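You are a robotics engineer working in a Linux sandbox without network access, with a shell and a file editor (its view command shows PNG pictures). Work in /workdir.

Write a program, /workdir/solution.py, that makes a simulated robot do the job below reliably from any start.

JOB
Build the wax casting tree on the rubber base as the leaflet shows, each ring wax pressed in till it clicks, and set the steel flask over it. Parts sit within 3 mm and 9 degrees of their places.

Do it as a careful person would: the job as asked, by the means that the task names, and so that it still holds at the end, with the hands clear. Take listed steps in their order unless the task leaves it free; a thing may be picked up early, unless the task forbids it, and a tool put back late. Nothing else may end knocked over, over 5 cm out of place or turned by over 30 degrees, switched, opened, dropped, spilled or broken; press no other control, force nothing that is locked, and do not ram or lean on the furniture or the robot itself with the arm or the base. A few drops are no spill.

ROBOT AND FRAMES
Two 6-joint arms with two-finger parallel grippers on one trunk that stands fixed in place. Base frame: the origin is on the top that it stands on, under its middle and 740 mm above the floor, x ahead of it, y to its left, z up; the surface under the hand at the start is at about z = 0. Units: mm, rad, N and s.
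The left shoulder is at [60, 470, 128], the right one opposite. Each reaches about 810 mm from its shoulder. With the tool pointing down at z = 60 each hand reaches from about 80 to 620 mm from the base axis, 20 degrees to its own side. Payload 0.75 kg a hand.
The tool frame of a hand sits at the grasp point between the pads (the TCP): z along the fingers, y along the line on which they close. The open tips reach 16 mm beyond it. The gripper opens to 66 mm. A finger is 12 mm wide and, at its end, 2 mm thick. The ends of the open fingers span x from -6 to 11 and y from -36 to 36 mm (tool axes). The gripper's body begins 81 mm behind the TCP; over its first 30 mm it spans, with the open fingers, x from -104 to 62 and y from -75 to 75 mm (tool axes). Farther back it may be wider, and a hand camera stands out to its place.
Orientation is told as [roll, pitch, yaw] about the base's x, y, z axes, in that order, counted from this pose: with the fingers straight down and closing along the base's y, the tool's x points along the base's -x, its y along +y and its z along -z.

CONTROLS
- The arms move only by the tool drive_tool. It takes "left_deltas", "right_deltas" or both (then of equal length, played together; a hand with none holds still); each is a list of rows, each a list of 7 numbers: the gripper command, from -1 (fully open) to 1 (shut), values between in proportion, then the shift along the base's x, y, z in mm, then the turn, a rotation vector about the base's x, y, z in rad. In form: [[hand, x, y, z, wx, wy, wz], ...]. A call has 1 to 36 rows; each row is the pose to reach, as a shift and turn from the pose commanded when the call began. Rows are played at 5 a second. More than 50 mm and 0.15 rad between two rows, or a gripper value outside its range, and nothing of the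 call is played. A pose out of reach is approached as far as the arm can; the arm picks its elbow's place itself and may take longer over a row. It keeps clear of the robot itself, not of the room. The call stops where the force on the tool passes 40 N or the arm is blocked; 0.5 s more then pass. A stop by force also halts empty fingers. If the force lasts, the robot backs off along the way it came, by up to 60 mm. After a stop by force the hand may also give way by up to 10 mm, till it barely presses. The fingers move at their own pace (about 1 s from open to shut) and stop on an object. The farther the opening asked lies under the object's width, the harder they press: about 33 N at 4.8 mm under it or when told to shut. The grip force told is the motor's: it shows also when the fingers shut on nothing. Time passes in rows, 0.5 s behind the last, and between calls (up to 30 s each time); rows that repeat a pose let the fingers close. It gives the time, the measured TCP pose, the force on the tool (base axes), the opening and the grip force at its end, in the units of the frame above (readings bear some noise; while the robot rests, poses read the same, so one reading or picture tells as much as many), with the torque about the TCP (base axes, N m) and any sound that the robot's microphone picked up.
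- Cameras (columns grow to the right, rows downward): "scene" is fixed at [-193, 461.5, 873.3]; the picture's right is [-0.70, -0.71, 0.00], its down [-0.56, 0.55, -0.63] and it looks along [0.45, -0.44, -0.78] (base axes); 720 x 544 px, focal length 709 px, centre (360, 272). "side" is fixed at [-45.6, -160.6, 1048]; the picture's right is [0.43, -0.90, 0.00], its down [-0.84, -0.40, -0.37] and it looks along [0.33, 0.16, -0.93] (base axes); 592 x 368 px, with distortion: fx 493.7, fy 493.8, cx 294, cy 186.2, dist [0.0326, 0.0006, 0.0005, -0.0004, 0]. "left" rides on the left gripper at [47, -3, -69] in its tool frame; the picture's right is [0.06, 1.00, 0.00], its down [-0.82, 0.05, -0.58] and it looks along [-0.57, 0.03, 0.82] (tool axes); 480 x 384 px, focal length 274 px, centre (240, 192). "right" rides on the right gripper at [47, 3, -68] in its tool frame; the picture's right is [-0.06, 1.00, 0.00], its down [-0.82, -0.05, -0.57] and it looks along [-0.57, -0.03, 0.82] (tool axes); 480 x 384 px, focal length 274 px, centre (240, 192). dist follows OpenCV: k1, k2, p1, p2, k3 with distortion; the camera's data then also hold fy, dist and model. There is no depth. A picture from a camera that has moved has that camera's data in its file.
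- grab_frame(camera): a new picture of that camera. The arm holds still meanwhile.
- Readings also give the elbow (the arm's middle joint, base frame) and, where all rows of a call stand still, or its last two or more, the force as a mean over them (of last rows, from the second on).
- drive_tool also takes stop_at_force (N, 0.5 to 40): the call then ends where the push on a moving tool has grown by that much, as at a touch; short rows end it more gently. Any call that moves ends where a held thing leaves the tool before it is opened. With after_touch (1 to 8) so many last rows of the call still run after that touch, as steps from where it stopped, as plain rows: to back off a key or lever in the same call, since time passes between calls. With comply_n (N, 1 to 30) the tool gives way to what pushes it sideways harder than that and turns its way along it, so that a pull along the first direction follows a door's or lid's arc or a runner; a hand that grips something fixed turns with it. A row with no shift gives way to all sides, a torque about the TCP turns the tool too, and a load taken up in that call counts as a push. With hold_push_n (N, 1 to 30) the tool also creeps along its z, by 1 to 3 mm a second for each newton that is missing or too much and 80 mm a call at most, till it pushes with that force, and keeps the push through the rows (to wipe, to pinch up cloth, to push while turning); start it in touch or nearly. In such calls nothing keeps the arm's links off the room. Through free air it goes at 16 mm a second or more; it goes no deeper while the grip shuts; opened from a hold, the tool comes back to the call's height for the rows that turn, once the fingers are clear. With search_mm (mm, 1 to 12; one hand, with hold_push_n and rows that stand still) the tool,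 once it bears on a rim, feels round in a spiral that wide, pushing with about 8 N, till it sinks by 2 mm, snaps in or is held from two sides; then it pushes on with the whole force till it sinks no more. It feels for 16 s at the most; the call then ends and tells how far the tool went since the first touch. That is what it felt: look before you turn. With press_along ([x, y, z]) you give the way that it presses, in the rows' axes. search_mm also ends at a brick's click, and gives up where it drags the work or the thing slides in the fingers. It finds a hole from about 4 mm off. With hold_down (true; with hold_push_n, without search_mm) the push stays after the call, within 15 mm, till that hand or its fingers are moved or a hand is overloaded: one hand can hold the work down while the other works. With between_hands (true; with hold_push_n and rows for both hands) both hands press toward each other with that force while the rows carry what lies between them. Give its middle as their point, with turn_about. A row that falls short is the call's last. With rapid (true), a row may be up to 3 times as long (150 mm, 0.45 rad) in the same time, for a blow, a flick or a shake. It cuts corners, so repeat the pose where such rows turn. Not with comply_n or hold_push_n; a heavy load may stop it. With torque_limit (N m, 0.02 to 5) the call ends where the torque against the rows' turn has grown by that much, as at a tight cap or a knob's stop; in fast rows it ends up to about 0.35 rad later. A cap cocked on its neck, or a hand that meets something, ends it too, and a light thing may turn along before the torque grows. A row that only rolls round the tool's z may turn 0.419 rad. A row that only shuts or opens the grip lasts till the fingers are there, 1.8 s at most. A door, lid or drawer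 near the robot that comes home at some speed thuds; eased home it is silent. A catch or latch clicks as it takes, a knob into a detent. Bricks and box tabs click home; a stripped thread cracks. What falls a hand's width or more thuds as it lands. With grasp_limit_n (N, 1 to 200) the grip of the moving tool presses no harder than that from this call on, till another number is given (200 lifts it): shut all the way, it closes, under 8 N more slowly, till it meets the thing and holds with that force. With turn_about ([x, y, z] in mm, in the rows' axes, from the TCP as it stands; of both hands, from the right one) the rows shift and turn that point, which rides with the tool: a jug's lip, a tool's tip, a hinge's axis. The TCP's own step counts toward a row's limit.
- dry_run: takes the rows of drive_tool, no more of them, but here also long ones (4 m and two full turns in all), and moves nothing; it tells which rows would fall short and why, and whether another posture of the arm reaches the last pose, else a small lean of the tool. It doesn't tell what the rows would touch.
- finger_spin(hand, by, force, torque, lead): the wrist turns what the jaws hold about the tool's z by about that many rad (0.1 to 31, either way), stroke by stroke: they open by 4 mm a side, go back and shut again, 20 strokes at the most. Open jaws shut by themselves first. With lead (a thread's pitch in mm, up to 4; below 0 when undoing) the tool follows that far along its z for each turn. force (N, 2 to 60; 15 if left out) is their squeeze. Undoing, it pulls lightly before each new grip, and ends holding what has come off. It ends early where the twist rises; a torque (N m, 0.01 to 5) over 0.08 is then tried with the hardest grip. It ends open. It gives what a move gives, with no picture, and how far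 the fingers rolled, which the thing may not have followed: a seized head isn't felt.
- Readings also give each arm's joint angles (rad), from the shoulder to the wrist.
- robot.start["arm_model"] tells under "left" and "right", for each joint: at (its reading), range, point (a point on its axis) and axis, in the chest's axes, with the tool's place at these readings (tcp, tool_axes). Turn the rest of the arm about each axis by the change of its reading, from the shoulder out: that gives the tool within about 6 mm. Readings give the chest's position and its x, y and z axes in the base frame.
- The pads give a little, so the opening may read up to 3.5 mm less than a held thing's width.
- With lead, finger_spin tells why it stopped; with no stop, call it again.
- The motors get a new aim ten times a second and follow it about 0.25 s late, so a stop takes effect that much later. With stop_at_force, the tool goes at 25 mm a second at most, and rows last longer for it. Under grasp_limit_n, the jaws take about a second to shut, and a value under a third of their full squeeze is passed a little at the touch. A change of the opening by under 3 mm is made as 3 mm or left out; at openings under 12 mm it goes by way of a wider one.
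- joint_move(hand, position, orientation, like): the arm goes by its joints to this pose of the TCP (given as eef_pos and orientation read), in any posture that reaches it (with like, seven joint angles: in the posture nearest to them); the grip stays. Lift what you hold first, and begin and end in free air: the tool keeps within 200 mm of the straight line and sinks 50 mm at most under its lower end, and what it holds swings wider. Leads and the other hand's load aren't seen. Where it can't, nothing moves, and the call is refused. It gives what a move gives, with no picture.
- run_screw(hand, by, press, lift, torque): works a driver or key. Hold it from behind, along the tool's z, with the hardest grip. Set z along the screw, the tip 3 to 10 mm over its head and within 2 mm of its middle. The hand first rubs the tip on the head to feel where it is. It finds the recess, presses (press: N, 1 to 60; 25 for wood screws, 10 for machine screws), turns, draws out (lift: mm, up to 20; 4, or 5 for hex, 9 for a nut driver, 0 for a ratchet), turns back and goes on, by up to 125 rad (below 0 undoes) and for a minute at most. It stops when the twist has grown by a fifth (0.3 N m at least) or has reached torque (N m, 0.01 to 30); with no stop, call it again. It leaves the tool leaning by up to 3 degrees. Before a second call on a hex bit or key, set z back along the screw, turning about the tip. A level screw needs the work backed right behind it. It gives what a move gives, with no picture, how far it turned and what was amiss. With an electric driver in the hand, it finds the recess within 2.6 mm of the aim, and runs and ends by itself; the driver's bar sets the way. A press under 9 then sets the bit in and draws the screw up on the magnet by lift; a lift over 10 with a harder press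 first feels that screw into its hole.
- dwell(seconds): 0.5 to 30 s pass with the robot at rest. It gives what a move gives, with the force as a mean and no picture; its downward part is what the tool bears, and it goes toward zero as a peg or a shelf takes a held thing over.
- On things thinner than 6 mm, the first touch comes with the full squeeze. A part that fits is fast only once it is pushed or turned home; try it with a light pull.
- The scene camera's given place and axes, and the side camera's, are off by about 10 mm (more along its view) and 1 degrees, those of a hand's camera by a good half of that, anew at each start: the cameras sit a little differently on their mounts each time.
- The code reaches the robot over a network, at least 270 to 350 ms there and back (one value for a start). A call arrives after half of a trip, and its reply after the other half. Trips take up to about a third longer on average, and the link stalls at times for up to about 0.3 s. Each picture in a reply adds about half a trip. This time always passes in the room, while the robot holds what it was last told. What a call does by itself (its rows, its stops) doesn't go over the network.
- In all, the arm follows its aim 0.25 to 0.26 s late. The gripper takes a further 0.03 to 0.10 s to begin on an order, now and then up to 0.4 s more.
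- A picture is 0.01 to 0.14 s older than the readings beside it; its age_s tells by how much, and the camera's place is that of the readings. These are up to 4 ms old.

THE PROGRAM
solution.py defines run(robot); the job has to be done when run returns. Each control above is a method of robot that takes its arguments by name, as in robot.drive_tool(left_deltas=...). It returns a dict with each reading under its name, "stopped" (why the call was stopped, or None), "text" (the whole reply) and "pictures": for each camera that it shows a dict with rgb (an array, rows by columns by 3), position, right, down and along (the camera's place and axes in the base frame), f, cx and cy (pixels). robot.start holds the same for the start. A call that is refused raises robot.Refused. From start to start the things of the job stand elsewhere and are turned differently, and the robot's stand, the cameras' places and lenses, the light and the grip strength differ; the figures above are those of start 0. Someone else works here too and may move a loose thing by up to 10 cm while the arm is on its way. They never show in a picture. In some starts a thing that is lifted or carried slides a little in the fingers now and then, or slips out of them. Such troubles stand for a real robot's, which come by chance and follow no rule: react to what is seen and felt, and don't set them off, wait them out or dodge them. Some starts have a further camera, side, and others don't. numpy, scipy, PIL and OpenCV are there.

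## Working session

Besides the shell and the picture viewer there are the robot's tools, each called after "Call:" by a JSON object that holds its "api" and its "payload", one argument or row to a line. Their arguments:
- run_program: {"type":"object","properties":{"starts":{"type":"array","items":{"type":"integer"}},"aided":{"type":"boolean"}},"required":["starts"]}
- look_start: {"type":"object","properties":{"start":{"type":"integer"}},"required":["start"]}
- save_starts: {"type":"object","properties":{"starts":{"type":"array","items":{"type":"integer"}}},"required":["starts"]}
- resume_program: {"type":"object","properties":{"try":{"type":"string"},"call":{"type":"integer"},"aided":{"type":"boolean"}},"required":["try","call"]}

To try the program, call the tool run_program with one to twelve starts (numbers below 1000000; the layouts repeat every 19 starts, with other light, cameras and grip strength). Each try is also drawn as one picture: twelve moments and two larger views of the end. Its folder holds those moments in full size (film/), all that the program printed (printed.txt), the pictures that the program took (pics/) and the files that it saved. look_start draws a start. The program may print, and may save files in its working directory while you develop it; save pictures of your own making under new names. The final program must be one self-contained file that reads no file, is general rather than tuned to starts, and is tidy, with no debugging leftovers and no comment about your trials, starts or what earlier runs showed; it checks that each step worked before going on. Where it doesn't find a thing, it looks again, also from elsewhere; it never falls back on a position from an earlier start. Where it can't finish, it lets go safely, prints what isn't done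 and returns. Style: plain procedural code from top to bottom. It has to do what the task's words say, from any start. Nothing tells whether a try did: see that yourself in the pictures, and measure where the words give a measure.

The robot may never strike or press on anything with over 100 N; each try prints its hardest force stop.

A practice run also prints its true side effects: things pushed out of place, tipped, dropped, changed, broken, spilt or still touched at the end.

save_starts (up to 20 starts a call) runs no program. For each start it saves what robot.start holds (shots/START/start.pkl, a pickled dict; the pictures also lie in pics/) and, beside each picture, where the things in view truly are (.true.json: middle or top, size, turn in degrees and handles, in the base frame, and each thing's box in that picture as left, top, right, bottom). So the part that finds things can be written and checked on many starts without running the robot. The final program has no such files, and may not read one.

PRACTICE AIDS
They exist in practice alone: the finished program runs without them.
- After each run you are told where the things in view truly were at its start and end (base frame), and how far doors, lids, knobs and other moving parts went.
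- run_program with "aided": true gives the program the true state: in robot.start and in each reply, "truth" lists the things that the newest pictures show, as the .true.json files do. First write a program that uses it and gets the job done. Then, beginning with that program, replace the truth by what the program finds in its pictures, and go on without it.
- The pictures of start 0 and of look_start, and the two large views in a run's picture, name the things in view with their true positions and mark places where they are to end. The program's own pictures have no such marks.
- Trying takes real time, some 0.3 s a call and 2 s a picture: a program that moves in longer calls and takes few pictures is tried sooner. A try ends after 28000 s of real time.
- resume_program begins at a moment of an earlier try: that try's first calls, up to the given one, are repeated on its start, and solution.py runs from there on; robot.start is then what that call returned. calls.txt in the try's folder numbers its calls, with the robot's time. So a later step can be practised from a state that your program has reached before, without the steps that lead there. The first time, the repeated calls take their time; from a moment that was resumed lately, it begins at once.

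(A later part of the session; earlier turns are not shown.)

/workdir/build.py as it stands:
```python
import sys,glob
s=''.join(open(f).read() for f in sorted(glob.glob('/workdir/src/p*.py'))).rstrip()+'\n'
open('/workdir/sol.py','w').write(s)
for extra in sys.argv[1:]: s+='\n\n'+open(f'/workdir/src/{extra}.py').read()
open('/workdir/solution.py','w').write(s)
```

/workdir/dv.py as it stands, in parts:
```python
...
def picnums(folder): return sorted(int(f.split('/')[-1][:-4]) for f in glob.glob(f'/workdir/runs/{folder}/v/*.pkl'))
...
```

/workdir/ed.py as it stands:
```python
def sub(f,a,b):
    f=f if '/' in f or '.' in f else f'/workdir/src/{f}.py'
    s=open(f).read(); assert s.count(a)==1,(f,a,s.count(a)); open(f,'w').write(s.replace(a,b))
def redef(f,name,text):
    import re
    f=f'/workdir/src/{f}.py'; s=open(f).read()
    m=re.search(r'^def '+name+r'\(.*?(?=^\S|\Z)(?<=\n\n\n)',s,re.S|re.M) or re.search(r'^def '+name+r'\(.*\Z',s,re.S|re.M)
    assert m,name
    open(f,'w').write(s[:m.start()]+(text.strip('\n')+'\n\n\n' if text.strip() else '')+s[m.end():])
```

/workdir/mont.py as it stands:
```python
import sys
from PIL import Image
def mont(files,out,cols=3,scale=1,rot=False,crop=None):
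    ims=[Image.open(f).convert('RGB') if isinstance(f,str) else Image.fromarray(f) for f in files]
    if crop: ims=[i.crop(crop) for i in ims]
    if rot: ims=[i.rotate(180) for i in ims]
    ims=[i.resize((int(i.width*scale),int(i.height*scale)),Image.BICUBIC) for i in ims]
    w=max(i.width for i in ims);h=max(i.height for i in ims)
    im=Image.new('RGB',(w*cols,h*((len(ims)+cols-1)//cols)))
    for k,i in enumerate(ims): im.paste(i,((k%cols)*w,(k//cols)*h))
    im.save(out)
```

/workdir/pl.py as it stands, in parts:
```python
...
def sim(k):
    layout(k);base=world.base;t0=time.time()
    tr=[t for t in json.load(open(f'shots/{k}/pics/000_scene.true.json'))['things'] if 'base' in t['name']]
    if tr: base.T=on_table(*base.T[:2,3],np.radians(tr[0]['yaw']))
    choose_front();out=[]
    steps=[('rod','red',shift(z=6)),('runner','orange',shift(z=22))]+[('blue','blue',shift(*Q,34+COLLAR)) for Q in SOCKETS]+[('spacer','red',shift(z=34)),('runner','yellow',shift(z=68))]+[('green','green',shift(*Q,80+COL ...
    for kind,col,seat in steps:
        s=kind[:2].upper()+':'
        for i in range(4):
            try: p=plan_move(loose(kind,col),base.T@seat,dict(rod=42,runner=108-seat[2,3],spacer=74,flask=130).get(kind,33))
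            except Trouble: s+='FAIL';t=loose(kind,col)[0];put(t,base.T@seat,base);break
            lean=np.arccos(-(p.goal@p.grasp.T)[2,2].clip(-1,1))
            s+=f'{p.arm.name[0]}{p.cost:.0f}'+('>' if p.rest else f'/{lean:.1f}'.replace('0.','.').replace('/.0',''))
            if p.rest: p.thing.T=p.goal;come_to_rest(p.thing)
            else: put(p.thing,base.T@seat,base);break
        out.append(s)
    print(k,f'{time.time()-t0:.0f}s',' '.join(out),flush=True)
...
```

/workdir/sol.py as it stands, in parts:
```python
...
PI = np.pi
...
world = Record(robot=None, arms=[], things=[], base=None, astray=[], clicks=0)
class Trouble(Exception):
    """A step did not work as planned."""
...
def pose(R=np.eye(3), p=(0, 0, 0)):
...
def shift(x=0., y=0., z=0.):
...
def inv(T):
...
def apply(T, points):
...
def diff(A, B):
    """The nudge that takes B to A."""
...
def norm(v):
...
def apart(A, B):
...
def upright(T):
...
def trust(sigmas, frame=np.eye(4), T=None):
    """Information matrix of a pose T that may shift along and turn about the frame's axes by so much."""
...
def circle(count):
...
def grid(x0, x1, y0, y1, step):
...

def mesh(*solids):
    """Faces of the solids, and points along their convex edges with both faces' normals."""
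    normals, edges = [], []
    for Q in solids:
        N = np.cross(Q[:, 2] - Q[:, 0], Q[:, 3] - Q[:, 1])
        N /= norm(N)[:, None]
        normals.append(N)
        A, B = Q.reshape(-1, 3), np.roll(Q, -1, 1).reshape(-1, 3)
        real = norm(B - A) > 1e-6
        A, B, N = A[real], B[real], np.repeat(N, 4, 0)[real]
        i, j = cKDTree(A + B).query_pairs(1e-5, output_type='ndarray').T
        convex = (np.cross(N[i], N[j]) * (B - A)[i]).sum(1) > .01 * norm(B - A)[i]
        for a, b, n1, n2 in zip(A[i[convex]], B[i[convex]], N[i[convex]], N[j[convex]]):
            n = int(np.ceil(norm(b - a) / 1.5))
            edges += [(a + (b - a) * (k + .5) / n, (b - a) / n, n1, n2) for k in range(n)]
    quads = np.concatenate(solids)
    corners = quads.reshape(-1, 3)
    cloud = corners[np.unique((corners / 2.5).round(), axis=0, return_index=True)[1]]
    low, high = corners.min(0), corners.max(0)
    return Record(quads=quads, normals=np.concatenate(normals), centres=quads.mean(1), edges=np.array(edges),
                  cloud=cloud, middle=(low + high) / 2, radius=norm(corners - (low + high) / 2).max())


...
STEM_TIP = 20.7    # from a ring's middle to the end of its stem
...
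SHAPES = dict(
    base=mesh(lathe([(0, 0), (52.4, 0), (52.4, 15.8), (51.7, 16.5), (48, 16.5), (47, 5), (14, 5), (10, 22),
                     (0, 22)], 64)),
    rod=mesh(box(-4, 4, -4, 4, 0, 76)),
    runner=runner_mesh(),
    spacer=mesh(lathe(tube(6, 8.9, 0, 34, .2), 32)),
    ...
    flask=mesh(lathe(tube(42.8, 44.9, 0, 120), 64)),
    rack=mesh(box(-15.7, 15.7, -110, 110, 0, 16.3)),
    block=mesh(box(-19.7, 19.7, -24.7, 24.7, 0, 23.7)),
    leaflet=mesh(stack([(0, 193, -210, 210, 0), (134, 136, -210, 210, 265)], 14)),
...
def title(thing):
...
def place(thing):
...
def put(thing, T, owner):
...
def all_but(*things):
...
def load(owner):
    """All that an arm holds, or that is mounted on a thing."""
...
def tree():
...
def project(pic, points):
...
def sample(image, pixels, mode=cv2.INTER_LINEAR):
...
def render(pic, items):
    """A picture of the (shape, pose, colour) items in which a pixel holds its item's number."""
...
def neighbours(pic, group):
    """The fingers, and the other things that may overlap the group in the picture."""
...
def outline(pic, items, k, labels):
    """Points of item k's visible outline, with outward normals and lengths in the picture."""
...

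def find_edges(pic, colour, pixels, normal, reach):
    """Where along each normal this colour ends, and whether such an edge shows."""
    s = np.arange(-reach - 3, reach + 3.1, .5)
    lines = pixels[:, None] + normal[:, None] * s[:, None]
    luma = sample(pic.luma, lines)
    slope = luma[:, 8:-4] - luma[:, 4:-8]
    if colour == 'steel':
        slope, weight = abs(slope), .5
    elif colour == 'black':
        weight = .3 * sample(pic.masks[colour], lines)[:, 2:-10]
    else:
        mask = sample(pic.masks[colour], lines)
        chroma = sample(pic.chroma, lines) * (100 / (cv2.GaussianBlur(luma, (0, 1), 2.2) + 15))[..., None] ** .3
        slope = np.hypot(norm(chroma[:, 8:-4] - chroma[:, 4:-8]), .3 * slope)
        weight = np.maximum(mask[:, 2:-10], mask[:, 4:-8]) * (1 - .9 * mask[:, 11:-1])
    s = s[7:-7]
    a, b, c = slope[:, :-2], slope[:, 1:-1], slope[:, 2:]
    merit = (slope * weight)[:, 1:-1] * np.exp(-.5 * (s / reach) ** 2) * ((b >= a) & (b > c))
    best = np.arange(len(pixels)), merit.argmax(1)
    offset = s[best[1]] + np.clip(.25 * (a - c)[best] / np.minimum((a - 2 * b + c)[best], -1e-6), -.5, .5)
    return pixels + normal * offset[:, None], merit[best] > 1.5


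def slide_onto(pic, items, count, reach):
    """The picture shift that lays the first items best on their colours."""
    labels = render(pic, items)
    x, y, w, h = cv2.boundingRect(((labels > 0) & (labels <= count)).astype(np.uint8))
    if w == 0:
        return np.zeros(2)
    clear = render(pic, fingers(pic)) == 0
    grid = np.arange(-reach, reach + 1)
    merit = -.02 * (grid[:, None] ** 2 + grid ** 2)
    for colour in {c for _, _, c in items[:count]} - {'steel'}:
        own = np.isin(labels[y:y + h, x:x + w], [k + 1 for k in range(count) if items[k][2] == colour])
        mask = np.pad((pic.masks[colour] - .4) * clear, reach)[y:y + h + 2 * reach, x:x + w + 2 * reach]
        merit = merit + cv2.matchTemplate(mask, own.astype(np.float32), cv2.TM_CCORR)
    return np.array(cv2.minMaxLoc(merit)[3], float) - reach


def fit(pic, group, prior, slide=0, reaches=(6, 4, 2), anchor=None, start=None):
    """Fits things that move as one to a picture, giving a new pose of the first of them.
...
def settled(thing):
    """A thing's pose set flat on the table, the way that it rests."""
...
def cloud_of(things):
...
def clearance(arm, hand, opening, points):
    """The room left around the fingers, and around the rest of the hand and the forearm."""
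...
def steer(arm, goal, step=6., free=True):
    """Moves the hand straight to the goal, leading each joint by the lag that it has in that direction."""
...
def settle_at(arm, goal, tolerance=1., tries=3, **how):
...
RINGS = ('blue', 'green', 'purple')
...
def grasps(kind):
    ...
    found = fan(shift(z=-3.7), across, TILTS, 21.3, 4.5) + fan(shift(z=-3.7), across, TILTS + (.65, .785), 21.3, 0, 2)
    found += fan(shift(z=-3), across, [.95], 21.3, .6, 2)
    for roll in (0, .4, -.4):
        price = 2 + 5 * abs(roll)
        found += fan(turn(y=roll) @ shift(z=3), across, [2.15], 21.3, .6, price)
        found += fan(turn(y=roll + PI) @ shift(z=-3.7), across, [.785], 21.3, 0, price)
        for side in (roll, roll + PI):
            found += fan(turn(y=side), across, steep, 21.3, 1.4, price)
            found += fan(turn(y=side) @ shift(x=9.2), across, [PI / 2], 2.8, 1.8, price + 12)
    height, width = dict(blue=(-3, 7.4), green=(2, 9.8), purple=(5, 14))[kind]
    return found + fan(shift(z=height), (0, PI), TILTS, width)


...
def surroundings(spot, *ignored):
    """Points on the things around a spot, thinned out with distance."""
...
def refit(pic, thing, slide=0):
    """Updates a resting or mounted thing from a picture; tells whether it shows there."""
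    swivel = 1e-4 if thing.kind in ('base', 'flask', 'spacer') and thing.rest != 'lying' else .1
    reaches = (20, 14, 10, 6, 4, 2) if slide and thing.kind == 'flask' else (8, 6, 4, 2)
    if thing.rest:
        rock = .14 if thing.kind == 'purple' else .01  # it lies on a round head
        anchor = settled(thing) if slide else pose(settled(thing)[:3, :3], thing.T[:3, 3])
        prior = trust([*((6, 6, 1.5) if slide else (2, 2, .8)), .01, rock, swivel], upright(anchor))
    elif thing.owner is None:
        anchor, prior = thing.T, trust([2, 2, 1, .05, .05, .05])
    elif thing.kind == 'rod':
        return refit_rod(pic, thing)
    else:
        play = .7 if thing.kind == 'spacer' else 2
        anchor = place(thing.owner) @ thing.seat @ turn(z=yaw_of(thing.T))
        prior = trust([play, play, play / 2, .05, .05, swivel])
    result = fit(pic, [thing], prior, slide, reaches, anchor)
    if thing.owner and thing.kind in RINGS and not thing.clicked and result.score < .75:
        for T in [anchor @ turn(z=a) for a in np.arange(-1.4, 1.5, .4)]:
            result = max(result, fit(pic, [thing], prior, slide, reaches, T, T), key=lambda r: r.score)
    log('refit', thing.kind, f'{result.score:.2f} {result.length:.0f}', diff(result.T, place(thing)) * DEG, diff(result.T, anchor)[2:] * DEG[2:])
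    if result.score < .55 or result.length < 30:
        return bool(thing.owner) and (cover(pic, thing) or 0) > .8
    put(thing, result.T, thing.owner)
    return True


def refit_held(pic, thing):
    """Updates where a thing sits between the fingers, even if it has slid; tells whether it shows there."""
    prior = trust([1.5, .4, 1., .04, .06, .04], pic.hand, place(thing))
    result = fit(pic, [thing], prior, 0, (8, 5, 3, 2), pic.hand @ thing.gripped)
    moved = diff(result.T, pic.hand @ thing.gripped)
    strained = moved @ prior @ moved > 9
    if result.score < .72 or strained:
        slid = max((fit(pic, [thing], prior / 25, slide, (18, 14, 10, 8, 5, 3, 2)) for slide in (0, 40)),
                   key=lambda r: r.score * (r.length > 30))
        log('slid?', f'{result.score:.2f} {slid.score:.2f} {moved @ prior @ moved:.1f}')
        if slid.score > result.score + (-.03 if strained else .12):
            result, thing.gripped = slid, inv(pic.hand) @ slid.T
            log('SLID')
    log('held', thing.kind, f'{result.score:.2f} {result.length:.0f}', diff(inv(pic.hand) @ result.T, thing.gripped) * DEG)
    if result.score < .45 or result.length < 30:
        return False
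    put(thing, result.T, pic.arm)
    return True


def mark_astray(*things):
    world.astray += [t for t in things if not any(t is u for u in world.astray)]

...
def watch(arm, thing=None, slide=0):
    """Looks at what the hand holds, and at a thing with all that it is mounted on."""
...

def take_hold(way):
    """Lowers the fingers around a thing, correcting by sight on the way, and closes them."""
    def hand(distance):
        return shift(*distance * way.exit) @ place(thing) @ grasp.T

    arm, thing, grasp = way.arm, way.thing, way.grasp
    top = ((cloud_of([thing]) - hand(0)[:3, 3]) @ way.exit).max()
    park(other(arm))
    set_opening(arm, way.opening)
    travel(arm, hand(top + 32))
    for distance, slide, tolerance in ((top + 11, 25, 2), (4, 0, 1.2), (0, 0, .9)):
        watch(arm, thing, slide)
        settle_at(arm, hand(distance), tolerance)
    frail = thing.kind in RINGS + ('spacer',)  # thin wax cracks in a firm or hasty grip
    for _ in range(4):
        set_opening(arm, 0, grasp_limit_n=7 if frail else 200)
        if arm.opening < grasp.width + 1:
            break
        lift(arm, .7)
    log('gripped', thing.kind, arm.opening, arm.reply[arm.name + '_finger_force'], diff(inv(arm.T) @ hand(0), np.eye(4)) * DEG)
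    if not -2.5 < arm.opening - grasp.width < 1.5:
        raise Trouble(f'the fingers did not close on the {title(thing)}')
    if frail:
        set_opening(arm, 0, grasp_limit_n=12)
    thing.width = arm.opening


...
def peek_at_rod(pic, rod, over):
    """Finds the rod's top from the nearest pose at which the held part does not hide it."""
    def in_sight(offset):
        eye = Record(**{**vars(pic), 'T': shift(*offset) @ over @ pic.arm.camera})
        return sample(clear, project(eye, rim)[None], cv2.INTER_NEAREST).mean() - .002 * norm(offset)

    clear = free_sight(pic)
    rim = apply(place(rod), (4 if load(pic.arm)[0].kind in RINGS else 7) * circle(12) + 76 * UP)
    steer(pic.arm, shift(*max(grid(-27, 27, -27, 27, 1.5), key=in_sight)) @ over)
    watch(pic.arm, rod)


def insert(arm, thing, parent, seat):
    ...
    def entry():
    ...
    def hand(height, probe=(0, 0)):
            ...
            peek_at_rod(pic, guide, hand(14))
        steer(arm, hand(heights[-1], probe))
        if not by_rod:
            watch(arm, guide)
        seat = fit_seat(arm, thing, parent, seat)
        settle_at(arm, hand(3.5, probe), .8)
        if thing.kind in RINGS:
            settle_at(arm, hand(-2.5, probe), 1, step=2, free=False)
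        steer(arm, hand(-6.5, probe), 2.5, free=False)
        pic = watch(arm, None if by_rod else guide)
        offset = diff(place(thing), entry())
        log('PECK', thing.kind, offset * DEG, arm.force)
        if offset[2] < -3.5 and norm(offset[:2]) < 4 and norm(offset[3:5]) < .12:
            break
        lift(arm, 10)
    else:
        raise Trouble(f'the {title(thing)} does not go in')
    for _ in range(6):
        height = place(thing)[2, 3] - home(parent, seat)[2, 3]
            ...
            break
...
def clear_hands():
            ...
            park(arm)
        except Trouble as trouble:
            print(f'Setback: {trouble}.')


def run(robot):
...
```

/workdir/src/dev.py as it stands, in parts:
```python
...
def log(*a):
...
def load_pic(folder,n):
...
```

View /workdir/pics/m.png

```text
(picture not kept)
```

```bash
cd /workdir && cat > t10.py <<'E'
from dv import *
f='037_start4'
ref=None
for n in (543,581,589,591,598,601,610,613,622,642,662,682,689):
    pic=load_pic(f,n); t=load(pic.arm)[0]
    prior = trust([1.5, .4, 1., .04, .06, .04], pic.hand, place(t))
    if ref is None: ref=t.T.copy()
    out=[]
    for anchor in (ref,t.gripped):
      for div in (1,25):
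        r=fit(pic,[t],prior/div,0,(8,5,3,2,2),pic.hand@anchor,pic.hand@anchor)
        G=inv(pic.hand)@r.T
        out.append(f"{r.score:.2f} {diff(G,ref)[3:]*57.3} tip{apply(G,[0,0,-STEM_TIP])-apply(ref,[0,0,-STEM_TIP])}")
    print(n,' | '.join(out[i] for i in (0,1,2)).replace('  ',' '))
print(ref)
pic=load_pic(f,543)
for s in (0,25):
    b=world.base;anchor=settled(b)
    prior=trust([6,6,1.5,.01,.01,1e-4],upright(anchor))
    for g in ([b],tree()):
        r=fit(pic,g,prior,s,(8,6,4,2),anchor);print(s,len(g),r.score,r.length,diff(r.T,b.T)[:3])
E
./py t10.py
```

```text
543 0.98 [ 0.41 0.13 -0.01] tip[ 0.31 -0.13 -0.1 ] | 1.00 [0.63 0.1 0.09] tip[ 0.35 -0.23 -0.2 ] | 0.98 [ 0.41 0.13 -0.01] tip[ 0.31 -0.13 -0.1 ]
581 0.98 [ 0.38 -0.39 0.05] tip[ 0.06 -0.1 -0.28] | 0.97 [ 0.52 -0.41 0.04] tip[ 0.12 -0.15 -0.42] | 0.98 [ 0.38 -0.39 0.05] tip[ 0.06 -0.1 -0.28]
589 1.00 [ 0.71 -0.11 -0.24] tip[ 0.24 -0.14 -0.29] | 1.00 [ 0.98 -0.08 -0.21] tip[ 0.34 -0.25 -0.45] | 1.00 [ 0.71 -0.11 -0.24] tip[ 0.24 -0.14 -0.29]
591 0.97 [ 0.65 -0.1  0.03] tip[ 0.31 -0.2 -0.38] | 0.98 [ 0.8 -0.11 0.01] tip[ 0.4 -0.24 -0.56] | 0.97 [ 0.65 -0.1  0.03] tip[ 0.31 -0.2 -0.38]
598 0.78 [ 5.11 -0.89 3.36] tip[ 0.71 -1.31 -1.78] | 0.94 [9.23 0.  4.6 ] tip[ 1.87 -3.43 -3.11] | 0.78 [ 5.11 -0.89 3.36] tip[ 0.71 -1.31 -1.78]
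601 0.29 [-1.07 -2.8  0.67] tip[-0.72 -0.05 -0.82] | 0.88 [14.2 -0.46 9.46] tip[ 2.94 -5.88 -4.96] | 0.81 [11.05 -0.24 7.54] tip[ 2.47 -3.95 -3.85]
610 0.28 [-0.49 0.06 0.08] tip[ 0.27 -0.16 -0.28] | 0.94 [13.85 -0.12 8.87] tip[ 2.84 -5.48 -4.46] | 0.85 [11.29 -0.1  6.95] tip[ 2.43 -3.81 -3.72]
613 0.31 [-1.03 -2.23 0.63] tip[-0.8 -0.04 -0.82] | 0.38 [ 1.79 -2.6  3.4 ] tip[ 0.56 -1.37 -3.13] | 0.78 [11.55 -0.44 6.89] tip[ 2.49 -3.99 -4.11]
622 0.25 [-0.67 -3.17 -0.32] tip[-0.83 0.03 -0.76] | 0.86 [13.06 0.02 8.09] tip[ 3.08 -5.04 -4.77] | 0.80 [11.2 -0.18 7.04] tip[ 2.54 -3.87 -3.93]
642 0.33 [-1.06 -1.8  0.75] tip[-0.53 -0.08 -0.81] | 0.89 [13.66 -0.51 8.89] tip[ 2.85 -5.47 -4.86] | 0.81 [11.3 -0.39 7.36] tip[ 2.45 -4.  -3.98]
662 0.18 [-0.96 -1.72 -0.06] tip[-0.6  0.01 -0.6 ] | 0.44 [ 5.58 -1.75 5.61] tip[ 1.43 -2.86 -3.75] | 0.83 [11.3 -0.37 7.1 ] tip[ 2.4 -3.9 -3.91]
682 0.25 [-0.37 -1.18 -0.32] tip[-0.36 -0.09 -0.49] | 0.93 [13.7 -0.41 8.83] tip[ 2.92 -5.45 -4.85] | 0.80 [11.24 -0.26 7.21] tip[ 2.53 -3.91 -3.99]
689 0.24 [-0.3 -1.05 0.2 ] tip[-0.12 -0.09 -0.23] | 0.90 [13.89 0.42 7.78] tip[ 3.13 -5.21 -4.54] | 0.86 [11.33 0.11 6.54] tip[ 2.58 -3.71 -3.77]
[[-0.07  0.79  0.61  2.32]
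 [ 1.    0.05  0.06  0.06]
 [ 0.02  0.61 -0.79 -2.04]
 [ 0.    0.    0.    1.  ]]
0 1 0.5529740602526285 203.20504522643202 [ 0.88 -1.86  0.11]
0 13 0.7912200268576561 774.1046010335114 [ 1.02 -1.83 -0.25]
25 1 0.3479753119583718 199.67041572295386 [-0.91 -5.77 -0.35]
25 13 0.7907982345709048 775.9775079188015 [ 1.01 -1.83 -0.24]
```

```bash
cd /workdir && cat > e.py <<'E'
from ed import *
sub('p1','''def mesh(*solids):
    """Faces of the solids, and points along their convex edges with both faces' normals."""''','''def mesh(*solids, dots=2):
    """Faces of the solids, a cloud of points on them, and points along their convex edges with both faces' normals."""''')
sub('p1','''    corners = quads.reshape(-1, 3)
''','''    corners = np.linspace(*np.linspace(quads[:, :2], quads[:, :1:-1], dots).transpose(2, 0, 1, 3), dots).reshape(-1, 3)
''')
sub('p1','-110, 110, 0, 16.3)),','-110, 110, 0, 16.3), dots=4),')
sub('p1','24.7, 0, 23.7)),','24.7, 0, 23.7), dots=4),')
sub('p6','[PI / 2], 2.8, 1.8,','[PI / 2], 3.8, 1.8,')
sub('p7','''    result = fit(pic, [thing], prior, slide, reaches, anchor)
''','''    if slide and thing is world.base and load(thing):  # the tree shows better than the base under it
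        result = fit(pic, [thing], prior, 0, (3, 2), anchor, fit(pic, tree(), prior, slide, reaches, anchor).T)
    else:
        result = max((fit(pic, [thing], prior, s, reaches, anchor) for s in {slide, 0}), key=lambda r: r.score)
''')
redef('p7','refit_held','''
def refit_held(pic, thing):
    """Updates where a thing sits between the fingers, even if it has slid; tells whether it shows there."""
    roll = np.r_[0, 0, 0, place(thing)[:3, 1]] * .15 * (thing.kind in RINGS)  # a ring rolls between the pads
    firm, slack = (np.linalg.inv(np.linalg.inv(trust(play, pic.hand, place(thing))) + np.outer(roll, roll))
                   for play in ([1.5, .4, 1, .04, .06, .04], [7, 1, 5, .15, .3, .15]))
    result = fit(pic, [thing], firm, 0, (8, 5, 3, 2), pic.hand @ thing.gripped)
    moved = diff(result.T, pic.hand @ thing.gripped)
    strained = moved @ firm @ moved > 6
    if result.score < .72 or strained:
        slid = max((fit(pic, [thing], slack, slide, (18, 14, 10, 8, 5, 3, 2)) for slide in (0, 40)),
                   key=lambda r: r.score * (r.length > 30))
        log('slid?', f'{result.score:.2f} {slid.score:.2f} {moved @ firm @ moved:.1f}')
        if slid.score > result.score + (-.03 if strained else .1):
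            result, thing.gripped = slid, inv(pic.hand) @ slid.T
            log('SLID')
    log('held', thing.kind, f'{result.score:.2f} {result.length:.0f}', diff(inv(pic.hand) @ result.T, thing.gripped) * DEG)
    if result.score < .45 or result.length < 30:
        return False
    put(thing, result.T, pic.arm)
    return True
''')
sub('p8','''        watch(arm, thing, slide)
        settle_at(arm, hand(distance), tolerance)
''','''        pic = watch(arm, thing, slide)
        if thing.owner is None and not room_for_fingers(pic, way):
            raise Trouble(f'the fingers have no room around the {title(thing)}')
        settle_at(arm, hand(distance), tolerance, free=distance > 0)
''')
sub('p8','''def take_hold(way):''','''def room_for_fingers(pic, way):
    """Updates what lies close to a loose thing from a picture; tells whether the grasp still has room."""
    spot = way.thing.T[:2, 3]
    for thing in all_but(way.thing):
        if thing.colour and thing.owner is None and norm(cloud_of([thing])[:, :2] - spot).min() < 45:
            refit(pic, thing, 6)
    return clearance(way.arm, way.thing.T @ way.grasp.T, way.opening, surroundings(spot, way.thing))[0] > -2


def take_hold(way):''')
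sub('p8','''(4 if load(pic.arm)[0].kind in RINGS else 7)''','''(5.5 if load(pic.arm)[0].kind in RINGS else 7)''')
sub('p8','''    steer(pic.arm, shift(*max(grid(-27, 27, -27, 27, 1.5), key=in_sight)) @ over)''','''    settle_at(pic.arm, shift(*max(grid(-27, 27, -27, 27, 1.5), key=in_sight)) @ over, 1.8)''')
sub('p8','''        steer(arm, hand(-6.5, probe), 2.5, free=False)
        pic = watch(arm, None if by_rod else guide)
        offset = diff(place(thing), entry())
        log('PECK', thing.kind, offset * DEG, arm.force)
        if offset[2] < -3.5 and norm(offset[:2]) < 4 and norm(offset[3:5]) < .12:
''','''        for depth in (6.5, 8.5):
            steer(arm, hand(-depth, probe), 2.5, free=False)
            pic = watch(arm, None if by_rod else guide)
            offset = diff(place(thing), entry())
            log('PECK', thing.kind, depth, offset * DEG, arm.force)
            if not -4.7 < offset[2] < -2.5:
                break
        if offset[2] < -4.7 and norm(offset[:2]) < 4 and norm(offset[3:5]) < .12:
''')
sub('p8','''        except Trouble as trouble:
            print(f'Setback: {trouble}.')
            log('SETBACK', trouble)
''','''        except (Trouble, ValueError) as trouble:
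            print(f'Setback: {trouble}.')
            log('SETBACK', trouble, '' if isinstance(trouble, Trouble) else __import__('traceback').format_exc())
''')
E
python3 e.py && python3 build.py && cat > t11.py <<'E'
from dv import *
print({k:len(s.cloud) for k,s in SHAPES.items()})
f='037_start4'
G=None
for n in (543,581,589,591,598,601,610,613,622,642,662,682,689):
    pic=load_pic(f,n); t=load(pic.arm)[0]
    if G is None: ref=t.T.copy()
    else: t.T,t.gripped=G
    refit_held(pic,t);G=t.T,t.gripped
    print('   ',n,diff(t.T,ref)*DEG)
pic=load_pic(f,543);refit(pic,world.base,25)
E
./py t11.py
```

```text
{'base': 1250, 'rod': 98, 'runner': 296, 'spacer': 224, 'blue': 128, 'green': 153, 'purple': 163, 'flask': 1976, 'rack': 3514, 'block': 1290, 'leaflet': 3342, 'post': 3354, 'pedestal': 6126, 'finger': 517, 'thumb': 517}
held purple 0.98 228 [ 0.27 -0.03 -0.11  0.53  0.13  0.08]
    543 [ 0.27 -0.03 -0.11  0.53  0.13  0.08]
held purple 0.98 225 [ 0.16  0.01 -0.18  0.48 -0.4   0.12]
    581 [ 0.16  0.01 -0.18  0.48 -0.4   0.12]
held purple 1.00 225 [ 0.29 -0.   -0.26  0.87 -0.1  -0.14]
    589 [ 0.29 -0.   -0.26  0.87 -0.1  -0.14]
held purple 0.96 225 [ 0.35 -0.02 -0.36  0.81 -0.08  0.14]
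    591 [ 0.35 -0.02 -0.36  0.81 -0.08  0.14]
held purple 0.84 261 [ 1.09  0.19 -1.66  9.28 -0.13  5.31]
    598 [ 1.09  0.19 -1.66  9.28 -0.13  5.31]
slid? 0.78 0.92 10.1
SLID
held purple 0.92 258 [0. 0. 0. 0. 0. 0.]
    601 [ 2.44 -0.1  -3.92 15.59 -0.37  9.79]
held purple 0.94 264 [-0.05  0.16  0.23 -0.35  0.35 -0.43]
    610 [ 2.39  0.06 -3.69 15.27 -0.05  9.31]
held purple 0.91 269 [ 0.06  0.06 -0.08 -0.09 -0.2  -0.43]
    613 [ 2.49 -0.04 -4.   15.49 -0.62  9.39]
held purple 0.93 257 [ 0.05  0.1  -0.01 -0.36  0.08 -0.42]
    622 [ 2.48 -0.   -3.93 15.24 -0.31  9.36]
held purple 0.90 266 [ 0.02  0.   -0.03  0.08 -0.05  0.04]
    642 [ 2.46 -0.1  -3.95 15.67 -0.42  9.83]
held purple 0.96 256 [-0.01  0.08  0.04 -0.23 -0.07 -0.24]
    662 [ 2.43 -0.02 -3.88 15.36 -0.45  9.56]
held purple 0.94 259 [-0.02  0.17  0.06 -0.72 -0.19 -0.29]
    682 [ 2.42  0.06 -3.86 14.86 -0.53  9.53]
held purple 0.94 261 [ 0.06  0.3   0.19 -0.8   0.87 -1.38]
    689 [ 2.5   0.19 -3.73 14.86  0.37  8.3 ]
refit base 0.55 205 [ 0.88 -1.86  0.09 -0.05 -0.04 -0.  ] [-0.23 -0.   -0.    0.  ]
```

```bash
cd /workdir && cat > t12.py <<'E'
from dv import *
pic=load_pic('037_start4',543);refit(pic,world.base,25)
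t=world.base
items=[(t.shape,place(t),t.colour)]+neighbours(pic,[t])
P,n,l=outline(pic,items,0,render(pic,items));u=project(pic,P);e,ok=find_edges(pic,t.colour,u,n,4)
S=5;im=cv2.resize(pic.rgb,None,fx=S,fy=S,interpolation=cv2.INTER_CUBIC)
for a,b,o in zip(u,e,ok):
    cv2.circle(im,tuple(((a+.5)*S).astype(int).tolist()),1,(255,0,255),-1)
    if o: cv2.circle(im,tuple(((b+.5)*S).astype(int).tolist()),1,(255,255,0),-1)
mont([im[80*S:280*S,150*S:330*S]],'pics/m.png',1)
E
./py t12.py
```

```text
refit base 0.55 205 [ 0.88 -1.86  0.09 -0.05 -0.04 -0.  ] [-0.23 -0.   -0.    0.  ]
```

View /workdir/pics/m.png

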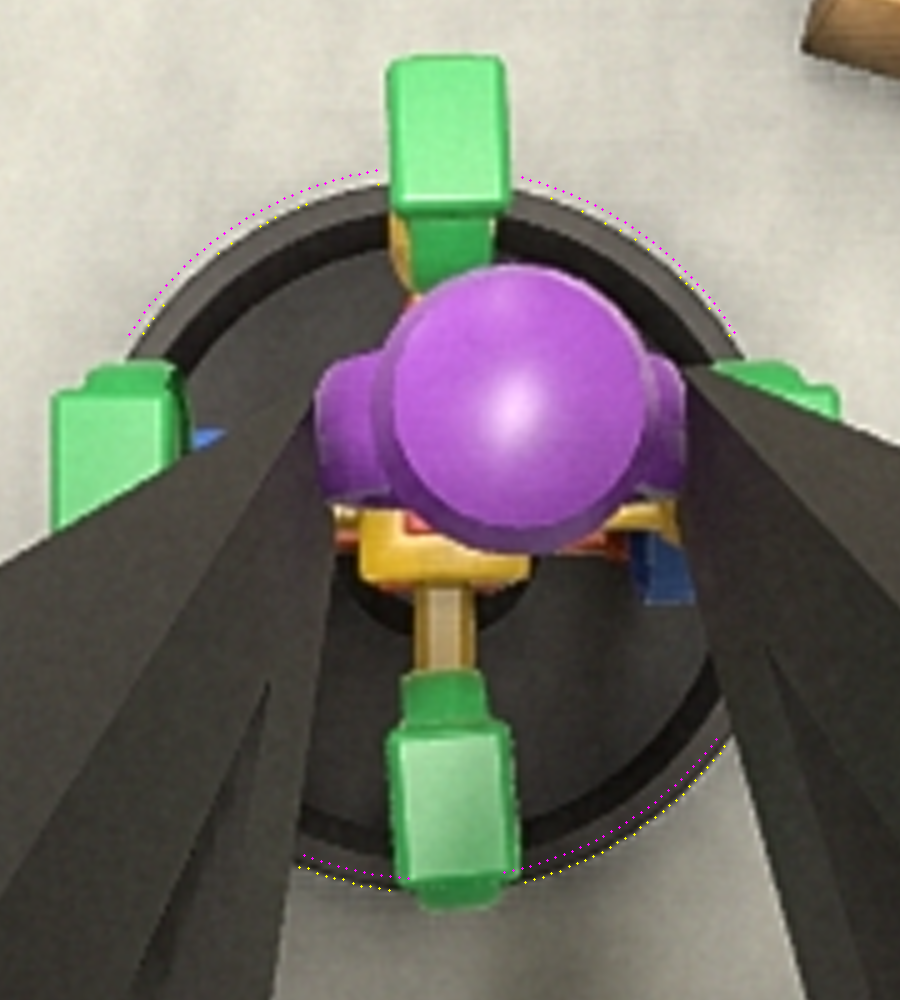

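```bash
cd /workdir && cat > t13.py <<'E'
from dv import *
import dv
src=open('sol.py').read()
a=src.index('def find_edges');b=src.index('def slide_onto');fe=src[a:b]
variants=dict(old=fe,
 new=fe.replace("weight = .3 * sample(pic.masks[colour], lines)[:, 2:-10]","weight = .3 * np.clip((145 - luma[:, 2:-10]) / 45, 0, 1)"))
fs={}
for k,v in variants.items(): exec(v,vars(dv)); fs[k]=dv.find_edges
res={k:[] for k in fs}
for f in ['037_start1','037_start2','037_start3','037_start4']:
  for n in picnums(f)[22::3]:
    pic=load_pic(f,n);b=world.base
    if b is None or apart(b.T,pic.hand)>60: continue
    for k in fs:
        dv.find_edges=fs[k]
        anchor=pose(settled(b)[:3,:3],b.T[:3,3])
        r=fit(pic,[b],trust([2,2,.8,.01,.01,1e-4]),0,(8,6,4,2),anchor)
        res[k].append([r.score,r.length,*diff(r.T,b.T)[:3]])
for k,v in res.items():
    v=np.array(v);print(k,len(v),np.percentile(v[:,0],[1,5,10,25,50]),v[:,2:].std(0))
d=np.array(res['old'])-np.array(res['new']);print(np.percentile(norm(d[:,2:]),[50,90,99]))
E
./py t13.py
```

```text
old 124 [0.52 0.86 0.89 0.96 0.98] [0.46 0.58 0.32]
new 124 [0.85 0.93 0.96 0.99 1.  ] [0.47 0.5  0.35]
[0.   0.02 3.  ]
```

```bash
cd /workdir && python3 - <<'E'
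from ed import *
sub('p2',"weight = .3 * sample(pic.masks[colour], lines)[:, 2:-10]","weight = .3 * np.clip((145 - luma[:, 2:-10]) / 45, 0, 1)")
E
python3 build.py; cat > t14.py <<'E'
from dv import *
import dv
src=open('sol.py').read()
a=src.index('def find_edges');b=src.index('def slide_onto');fe=src[a:b]
variants=dict(old=fe,
 l5=fe.replace(".3 * slope)",".5 * slope)"),
 l8=fe.replace(".3 * slope)",".8 * slope)"),
 deep=fe.replace("np.maximum(mask[:, 2:-10], mask[:, 4:-8])","np.maximum(mask[:, :-12], mask[:, 4:-8])"),
 deep5=fe.replace("np.maximum(mask[:, 2:-10], mask[:, 4:-8])","np.maximum(mask[:, :-12], mask[:, 4:-8])").replace(".3 * slope)",".5 * slope)"),
 p5=fe.replace("** .3","** .6"),
 )
fs={}
for k,v in variants.items(): exec(v,vars(dv)); fs[k]=dv.find_edges
res={}
for f in ['037_start1','037_start2','037_start3','037_start4']:
  for n in picnums(f)[22::2]:
    pic=load_pic(f,n)
    if not load(pic.arm): continue
    t=load(pic.arm)[0]
    if t.kind=='purple' and f[-1]=='4' and n>595: continue
    for k in fs:
        dv.find_edges=fs[k]
        r=fit(pic,[t],trust([1.5, .4, 1, .04, .06, .04],pic.hand,place(t)),0,(8,5,3,2),pic.hand@t.gripped)
        res.setdefault(t.colour+t.kind,{}).setdefault(k,[]).append([r.score,r.length,*diff(inv(pic.hand)@r.T,t.gripped)*DEG])
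for kind in res:
  print(kind)
  for k,v in res[kind].items():
    v=np.array(v);print('  ',k,len(v),np.percentile(v[:,0],[0,10,25,50]),np.sqrt((v[:,2:]**2).mean(0)))
E
./py t14.py
```

```text
redrod
   old 9 [0.68 0.73 0.77 0.84] [0.68 0.07 0.28 0.21 0.45 0.3 ]
   l5 9 [0.7  0.74 0.76 0.91] [0.67 0.08 0.26 0.21 0.43 0.32]
   l8 9 [0.78 0.83 0.85 0.91] [0.66 0.07 0.24 0.2  0.38 0.36]
   deep 9 [0.77 0.77 0.8  0.85] [0.68 0.06 0.29 0.21 0.45 0.31]
   deep5 9 [0.75 0.79 0.81 0.9 ] [0.67 0.08 0.27 0.21 0.43 0.33]
   p5 9 [0.71 0.74 0.77 0.88] [0.71 0.06 0.32 0.22 0.54 0.36]
orangerunner
   old 8 [0.83 0.88 0.91 0.93] [0.14 0.03 0.28 0.11 0.54 0.16]
   l5 8 [0.86 0.89 0.92 0.93] [0.14 0.03 0.26 0.13 0.55 0.17]
   l8 8 [0.92 0.93 0.93 0.94] [0.14 0.03 0.25 0.19 0.56 0.18]
   deep 8 [0.85 0.89 0.91 0.93] [0.13 0.03 0.29 0.12 0.55 0.16]
   deep5 8 [0.89 0.91 0.93 0.93] [0.14 0.03 0.27 0.12 0.55 0.17]
   p5 8 [0.83 0.87 0.89 0.94] [0.14 0.03 0.32 0.16 0.6  0.15]
blueblue
   old 34 [0.05 0.72 0.75 0.88] [0.5  0.15 0.59 1.16 1.45 0.66]
   l5 34 [0.07 0.74 0.79 0.89] [0.54 0.14 0.6  1.06 1.42 0.64]
   l8 34 [0.06 0.78 0.81 0.9 ] [0.54 0.15 0.6  1.1  1.42 0.66]
   deep 34 [0.05 0.72 0.8  0.9 ] [0.51 0.13 0.59 1.05 1.43 0.58]
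   deep5 34 [0.07 0.78 0.82 0.9 ] [0.55 0.15 0.61 1.14 1.43 0.63]
   p5 34 [0.06 0.69 0.73 0.85] [0.55 0.13 0.58 1.12 1.49 0.58]
redspacer
   old 8 [0.69 0.76 0.8  0.81] [0.28 0.07 0.13 0.18 0.56 0.08]
   l5 8 [0.76 0.8  0.83 0.84] [0.27 0.07 0.14 0.19 0.46 0.12]
   l8 8 [0.83 0.85 0.88 0.89] [0.29 0.09 0.34 0.24 0.38 0.13]
   deep 8 [0.72 0.76 0.8  0.82] [0.28 0.08 0.13 0.18 0.59 0.09]
   deep5 8 [0.78 0.81 0.83 0.85] [0.27 0.07 0.15 0.18 0.47 0.12]
   p5 8 [0.69 0.74 0.8  0.84] [0.3  0.08 0.11 0.17 0.56 0.1 ]
yellowrunner
   old 6 [0.72 0.74 0.77 0.84] [0.22 0.04 0.42 0.16 0.67 1.83]
   l5 6 [0.7  0.74 0.79 0.86] [0.23 0.04 0.41 0.19 0.77 1.81]
   l8 6 [0.71 0.75 0.8  0.86] [0.23 0.05 0.41 0.27 0.81 1.8 ]
   deep 6 [0.82 0.82 0.83 0.87] [0.22 0.03 0.41 0.15 0.75 1.83]
   deep5 6 [0.83 0.83 0.84 0.88] [0.23 0.04 0.42 0.19 0.77 1.82]
   p5 6 [0.7  0.72 0.76 0.83] [0.24 0.04 0.42 0.23 0.76 1.82]
greengreen
   old 34 [0.58 0.69 0.8  0.87] [0.42 0.09 0.36 0.31 1.14 0.4 ]
   l5 34 [0.65 0.72 0.78 0.88] [0.41 0.09 0.37 0.35 1.1  0.41]
   l8 34 [0.65 0.73 0.78 0.88] [0.41 0.09 0.37 0.33 1.12 0.45]
   deep 34 [0.66 0.73 0.81 0.9 ] [0.39 0.09 0.36 0.32 0.84 0.43]
   deep5 34 [0.69 0.73 0.8  0.9 ] [0.4  0.09 0.37 0.34 0.99 0.43]
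   p5 34 [0.58 0.66 0.78 0.88] [0.41 0.09 0.37 0.29 1.08 0.38]
purplepurple
   old 19 [0.02 0.77 0.88 0.92] [0.41 0.22 0.45 0.83 0.43 0.91]
   l5 19 [0.04 0.79 0.87 0.94] [0.41 0.23 0.45 0.86 0.38 0.89]
   l8 19 [0.02 0.79 0.88 0.93] [0.45 0.21 0.44 0.85 0.41 0.87]
   deep 19 [0.02 0.82 0.93 0.94] [0.4  0.22 0.45 0.89 0.41 0.93]
   deep5 19 [0.04 0.85 0.92 0.95] [0.42 0.22 0.45 0.87 0.4  0.88]
   p5 19 [0.01 0.77 0.88 0.92] [0.43 0.22 0.46 0.84 0.42 0.9 ]
```

```bash
cd /workdir && python3 - <<'E'
from ed import *
sub('p2',"np.maximum(mask[:, 2:-10], mask[:, 4:-8])","np.maximum(mask[:, :-12], mask[:, 4:-8])")
sub('p2',".3 * slope)",".55 * slope)")
E
python3 build.py; cat u1.py pla.sh; sed -i 's/shift(z=5)/shift(z=6)/' pl.py; cat pl.py
```

```text
import sys,pickle,glob,time
from sol import *
import sol
np.set_printoptions(precision=1,suppress=True,linewidth=200)
NAMES={'rubber sprue base':('base','black'),'red sprue rod':('rod','red'),'orange wax runner':('runner','orange'),'red wax spacer':('spacer','red'),'yellow wax runner':('runner','yellow'),'steel casting flask':('flask','steel'),'blue ring wax':('blue','blue'),'green ring wax':('green','green'),'purple ring wax':('purple','purple'),'casting leaflet':('leaflet',None)}
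def load(k):
    f=sorted(glob.glob(f'runs/*_start{k}/survey.pkl'))[-1]
    world.arms,pics,truth=pickle.load(open(f,'rb'));world.things=[]
    return pics,truth
def compare(truth):
    out=[]
    for t in truth:
        key=NAMES.get(t['name'])
        if not key: continue
        c=np.array(t['centre'],float)
        cand=[(norm((apply(place(u),u.shape.middle)-c)[:2]),u) for u in world.things if (u.kind,u.colour)==key]
        if not cand: out.append(key[0]+':NONE');continue
        d,u=min(cand,key=lambda x:x[0])
        s=f'{key[0][:3]}:{d:.1f}'
        if u.kind in('green','purple','runner','rod','blue'):
            per=RESTS[u.kind][u.rest][1]
            e=(yaw_of(u.T)-np.radians(t['yaw'])+per/2)%per-per/2
            s+=f'/{np.degrees(e):.0f}'
        out.append(s)
    return ' '.join(out)
if __name__=='__main__':
  for k in map(int,sys.argv[1:]):
    pics,truth=load(k);t0=time.time()
    understand(pics)
    print(k,f'{time.time()-t0:.0f}s',compare(truth),[t.kind[0] for t in world.things if t.colour=='wood'],flush=True)
    print('   ',[ (TIPS@a.camera)[:3,3] for a in world.arms],[a.errors[10:13] for a in world.arms])
    pickle.dump((world.arms,[(t.kind,t.colour,t.T,t.rest) for t in world.things]),open(f'shots/{k}/world.pkl','wb'))
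export OMP_NUM_THREADS=1 OPENBLAS_NUM_THREADS=1; (python3 pl.py 0 1 2 3 4 5 6 7 8 9 > /tmp/a.txt 2>&1 &  python3 pl.py 10 11 12 13 14 15 16 17 18 > /tmp/b.txt 2>&1; wait); cat /tmp/a.txt /tmp/b.txt
from lay import *
import json
def sim(k):
    layout(k);base=world.base;t0=time.time()
    tr=[t for t in json.load(open(f'shots/{k}/pics/000_scene.true.json'))['things'] if 'base' in t['name']]
    if tr: base.T=on_table(*base.T[:2,3],np.radians(tr[0]['yaw']))
    choose_front();out=[]
    steps=[('rod','red',shift(z=6)),('runner','orange',shift(z=22))]+[('blue','blue',shift(*Q,34+COLLAR)) for Q in SOCKETS]+[('spacer','red',shift(z=34)),('runner','yellow',shift(z=68))]+[('green','green',shift(*Q,80+COLLAR)) for Q in SOCKETS]+[('purple','purple',shift(z=82+COLLAR)@QUARTERS[1]),('flask','steel',shift(z=6))]
    for kind,col,seat in steps:
        s=kind[:2].upper()+':'
        for i in range(4):
            try: p=plan_move(loose(kind,col),base.T@seat,dict(rod=42,runner=108-seat[2,3],spacer=74,flask=130).get(kind,33))
            except Trouble: s+='FAIL';t=loose(kind,col)[0];put(t,base.T@seat,base);break
            lean=np.arccos(-(p.goal@p.grasp.T)[2,2].clip(-1,1))
            s+=f'{p.arm.name[0]}{p.cost:.0f}'+('>' if p.rest else f'/{lean:.1f}'.replace('0.','.').replace('/.0',''))
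            if p.rest: p.thing.T=p.goal;come_to_rest(p.thing)
            else: put(p.thing,base.T@seat,base);break
        out.append(s)
    print(k,f'{time.time()-t0:.0f}s',' '.join(out),flush=True)
for k in sys.argv[1:]: sim(int(k))
```

```bash
cd /workdir && grep -c "\.55 \* slope" src/p2.py; timeout 570 bash pla.sh | cut -c1-230
```

```text
1
0 30s RO:l5 RU:l8 BL:l7 BL:l6 BL:l6 BL:l7 SP:r6 RU:l6 GR:r17/.9 GR:r19/.9 GR:r17/.9 GR:r24>r17/.9 PU:r24>l18/.9 FL:r1
1 39s RO:l5 RU:l8 BL:l7 BL:l6 BL:l6 BL:l7 SP:l6 RU:l11/.3 GR:r17/.9 GR:l23>l16/.9 GR:r21>r17/.9 GR:r24>r17/.8 PU:l43>l17/.9 FL:r1
2 31s RO:l5 RU:l8 BL:l7 BL:l10/.3 BL:l6 BL:l7 SP:l8/.3 RU:l12/.5 GR:l19/.9 GR:l19/.9 GR:l21>l17/.9 GR:r25>l17/.9 PU:r24/.9 FL:r3>l4
3 45s RO:l5 RU:l11/.3 BL:l7 BL:l6 BL:l7 BL:l12/.3 SP:r6 RU:l7 GR:r21>r17/.9 GR:r21>r17/.9 GR:r22>r16/.9 GR:r27>r16/.9 PU:r23>r17/.9 FL:r0
4 27s RO:l5 RU:l8 BL:l7 BL:l6 BL:l6 BL:l7 SP:r6 RU:l7 GR:r17/.9 GR:l17/.9 GR:l17/.9 GR:l20/.9 PU:r28>r20/.7 FL:r1
5 34s RO:l5 RU:l8 BL:l7 BL:l6 BL:l6 BL:l8 SP:l6 RU:l7 GR:r17/.9 GR:r19/.9 GR:r22>r17/.9 GR:r22>r17/.9 PU:r22>l17/.9 FL:r2/.3
6 32s RO:l5 RU:l8 BL:l7 BL:l6 BL:l6 BL:l7 SP:l9/.3 RU:l7 GR:r16/.9 GR:r17/.9 GR:r19/.9 GR:r23>r17/.9 PU:r24>l19/.9 FL:r1
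7 30s RO:l5 RU:l8 BL:l7 BL:l6 BL:l6 BL:l7 SP:r9 RU:l7 GR:r17/.9 GR:r18/.9 GR:r20/.9 GR:l22>l17/.8 PU:r30>r18/.9 FL:r3/.3
8 49s RO:l5 RU:l9 BL:l8 BL:l7 BL:l11/.3 BL:l10/.3 SP:r8 RU:l6 GR:l22>l17/.9 GR:r23>l18/.9 GR:r23>l17/.9 GR:r23>l18/.9 PU:l28>l18/.9 FL:r0
9 34s RO:l5 RU:l8 BL:l7 BL:l6 BL:l6 BL:l7 SP:r6 RU:l12/.5 GR:r19/.9 GR:r22>r18/.9 GR:r22/.8 GR:r23>r17/.9 PU:r24>l18/.9 FL:r1
10 32s RO:l5 RU:l8 BL:l7 BL:l6 BL:l6 BL:l7 SP:r9/.3 RU:l6 GR:r18/.9 GR:l19/.9 GR:l21>l16/.9 GR:r22>l17/.9 PU:r24>l17/.9 FL:r3/.3
11 33s RO:l5 RU:l8 BL:l7 BL:l6 BL:l6 BL:l10/.3 SP:r6 RU:l7 GR:l17/.9 GR:r18/.9 GR:l22>l16/.9 GR:r26>l16/.9 PU:r32>l18/.9 FL:r2/.3
12 37s RO:l6 RU:l10/.3 BL:l10/.3 BL:l10/.3 BL:l6 BL:l7 SP:r6 RU:l9/.3 GR:r18/1.0 GR:r21>r16/1.0 GR:l24>l16/1.0 GR:r25>r16/1.0 PU:r24>l17/1.0 FL:r1
13 56s RO:l5 RU:r8 BL:l7 BL:l6 BL:l6 BL:l7 SP:r7 RU:l6 GR:r17/.9 GR:r20>r16/.9 GR:r20>r16/.9 GR:r22>r16/.9 PU:r22>r17/.9 FL:r2
14 59s RO:r12/.5 RU:l11>r8 BL:r17/.6 BL:r23/.8 BL:l20/.6 BL:l17/.6 SP:r5 RU:l9>r6 GR:l20/.9 GR:r20>r16/.9 GR:r24>r16/.9 GR:r25>r16/.9 PU:l26>r21/.6 FL:r0
15 33s RO:l8/.3 RU:l10/.3 BL:l12/.5 BL:l14/.5 BL:l8/.3 BL:l12/.5 SP:r10 RU:r6 GR:r16/.9 GR:r16/.9 GR:r20>r16/.9 GR:r23>r16/.9 PU:r23>r17/.9 FL:r0
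16 49s RO:r13/.8 RU:l14>r8 BL:r17/.6 BL:r21/.8 BL:l34>r18/.9 BL:l34>r18/.9 SP:r5 RU:l9>r6 GR:r17/.9 GR:r20>r16/.9 GR:r26>r16/.9 GR:r28>r16/.9 PU:l19/.9 FL:r0
17 36s RO:l10/.5 RU:l15/.3 BL:l13/.5 BL:r22/.8 BL:l34>r18/.9 BL:l22/.5 SP:r7 RU:l12/.3 GR:r17/.9 GR:l20>r16/.9 GR:l21>r16/.9 GR:r20>r16/.9 PU:r21/.9 FL:r0
18 39s RO:r12/.5 RU:r8 BL:r18/.5 BL:r20/.8 BL:l35>r18/.9 BL:l14/.5 SP:r13/.5 RU:r11/.3 GR:r18/.9 GR:l21>r16/.9 GR:r20>r16/.9 GR:r21>r17/.9 PU:r25>r17/.9 FL:r0
```

```bash
cd /workdir && python3 build.py dev full && python3 -c "import ast;ast.parse(open('solution.py').read())" && df -h /workdir | tail -1 && du -sh runs
```

```text
/dev/vda        252G  3.0G   79G   4% /
1.6G	runs
```

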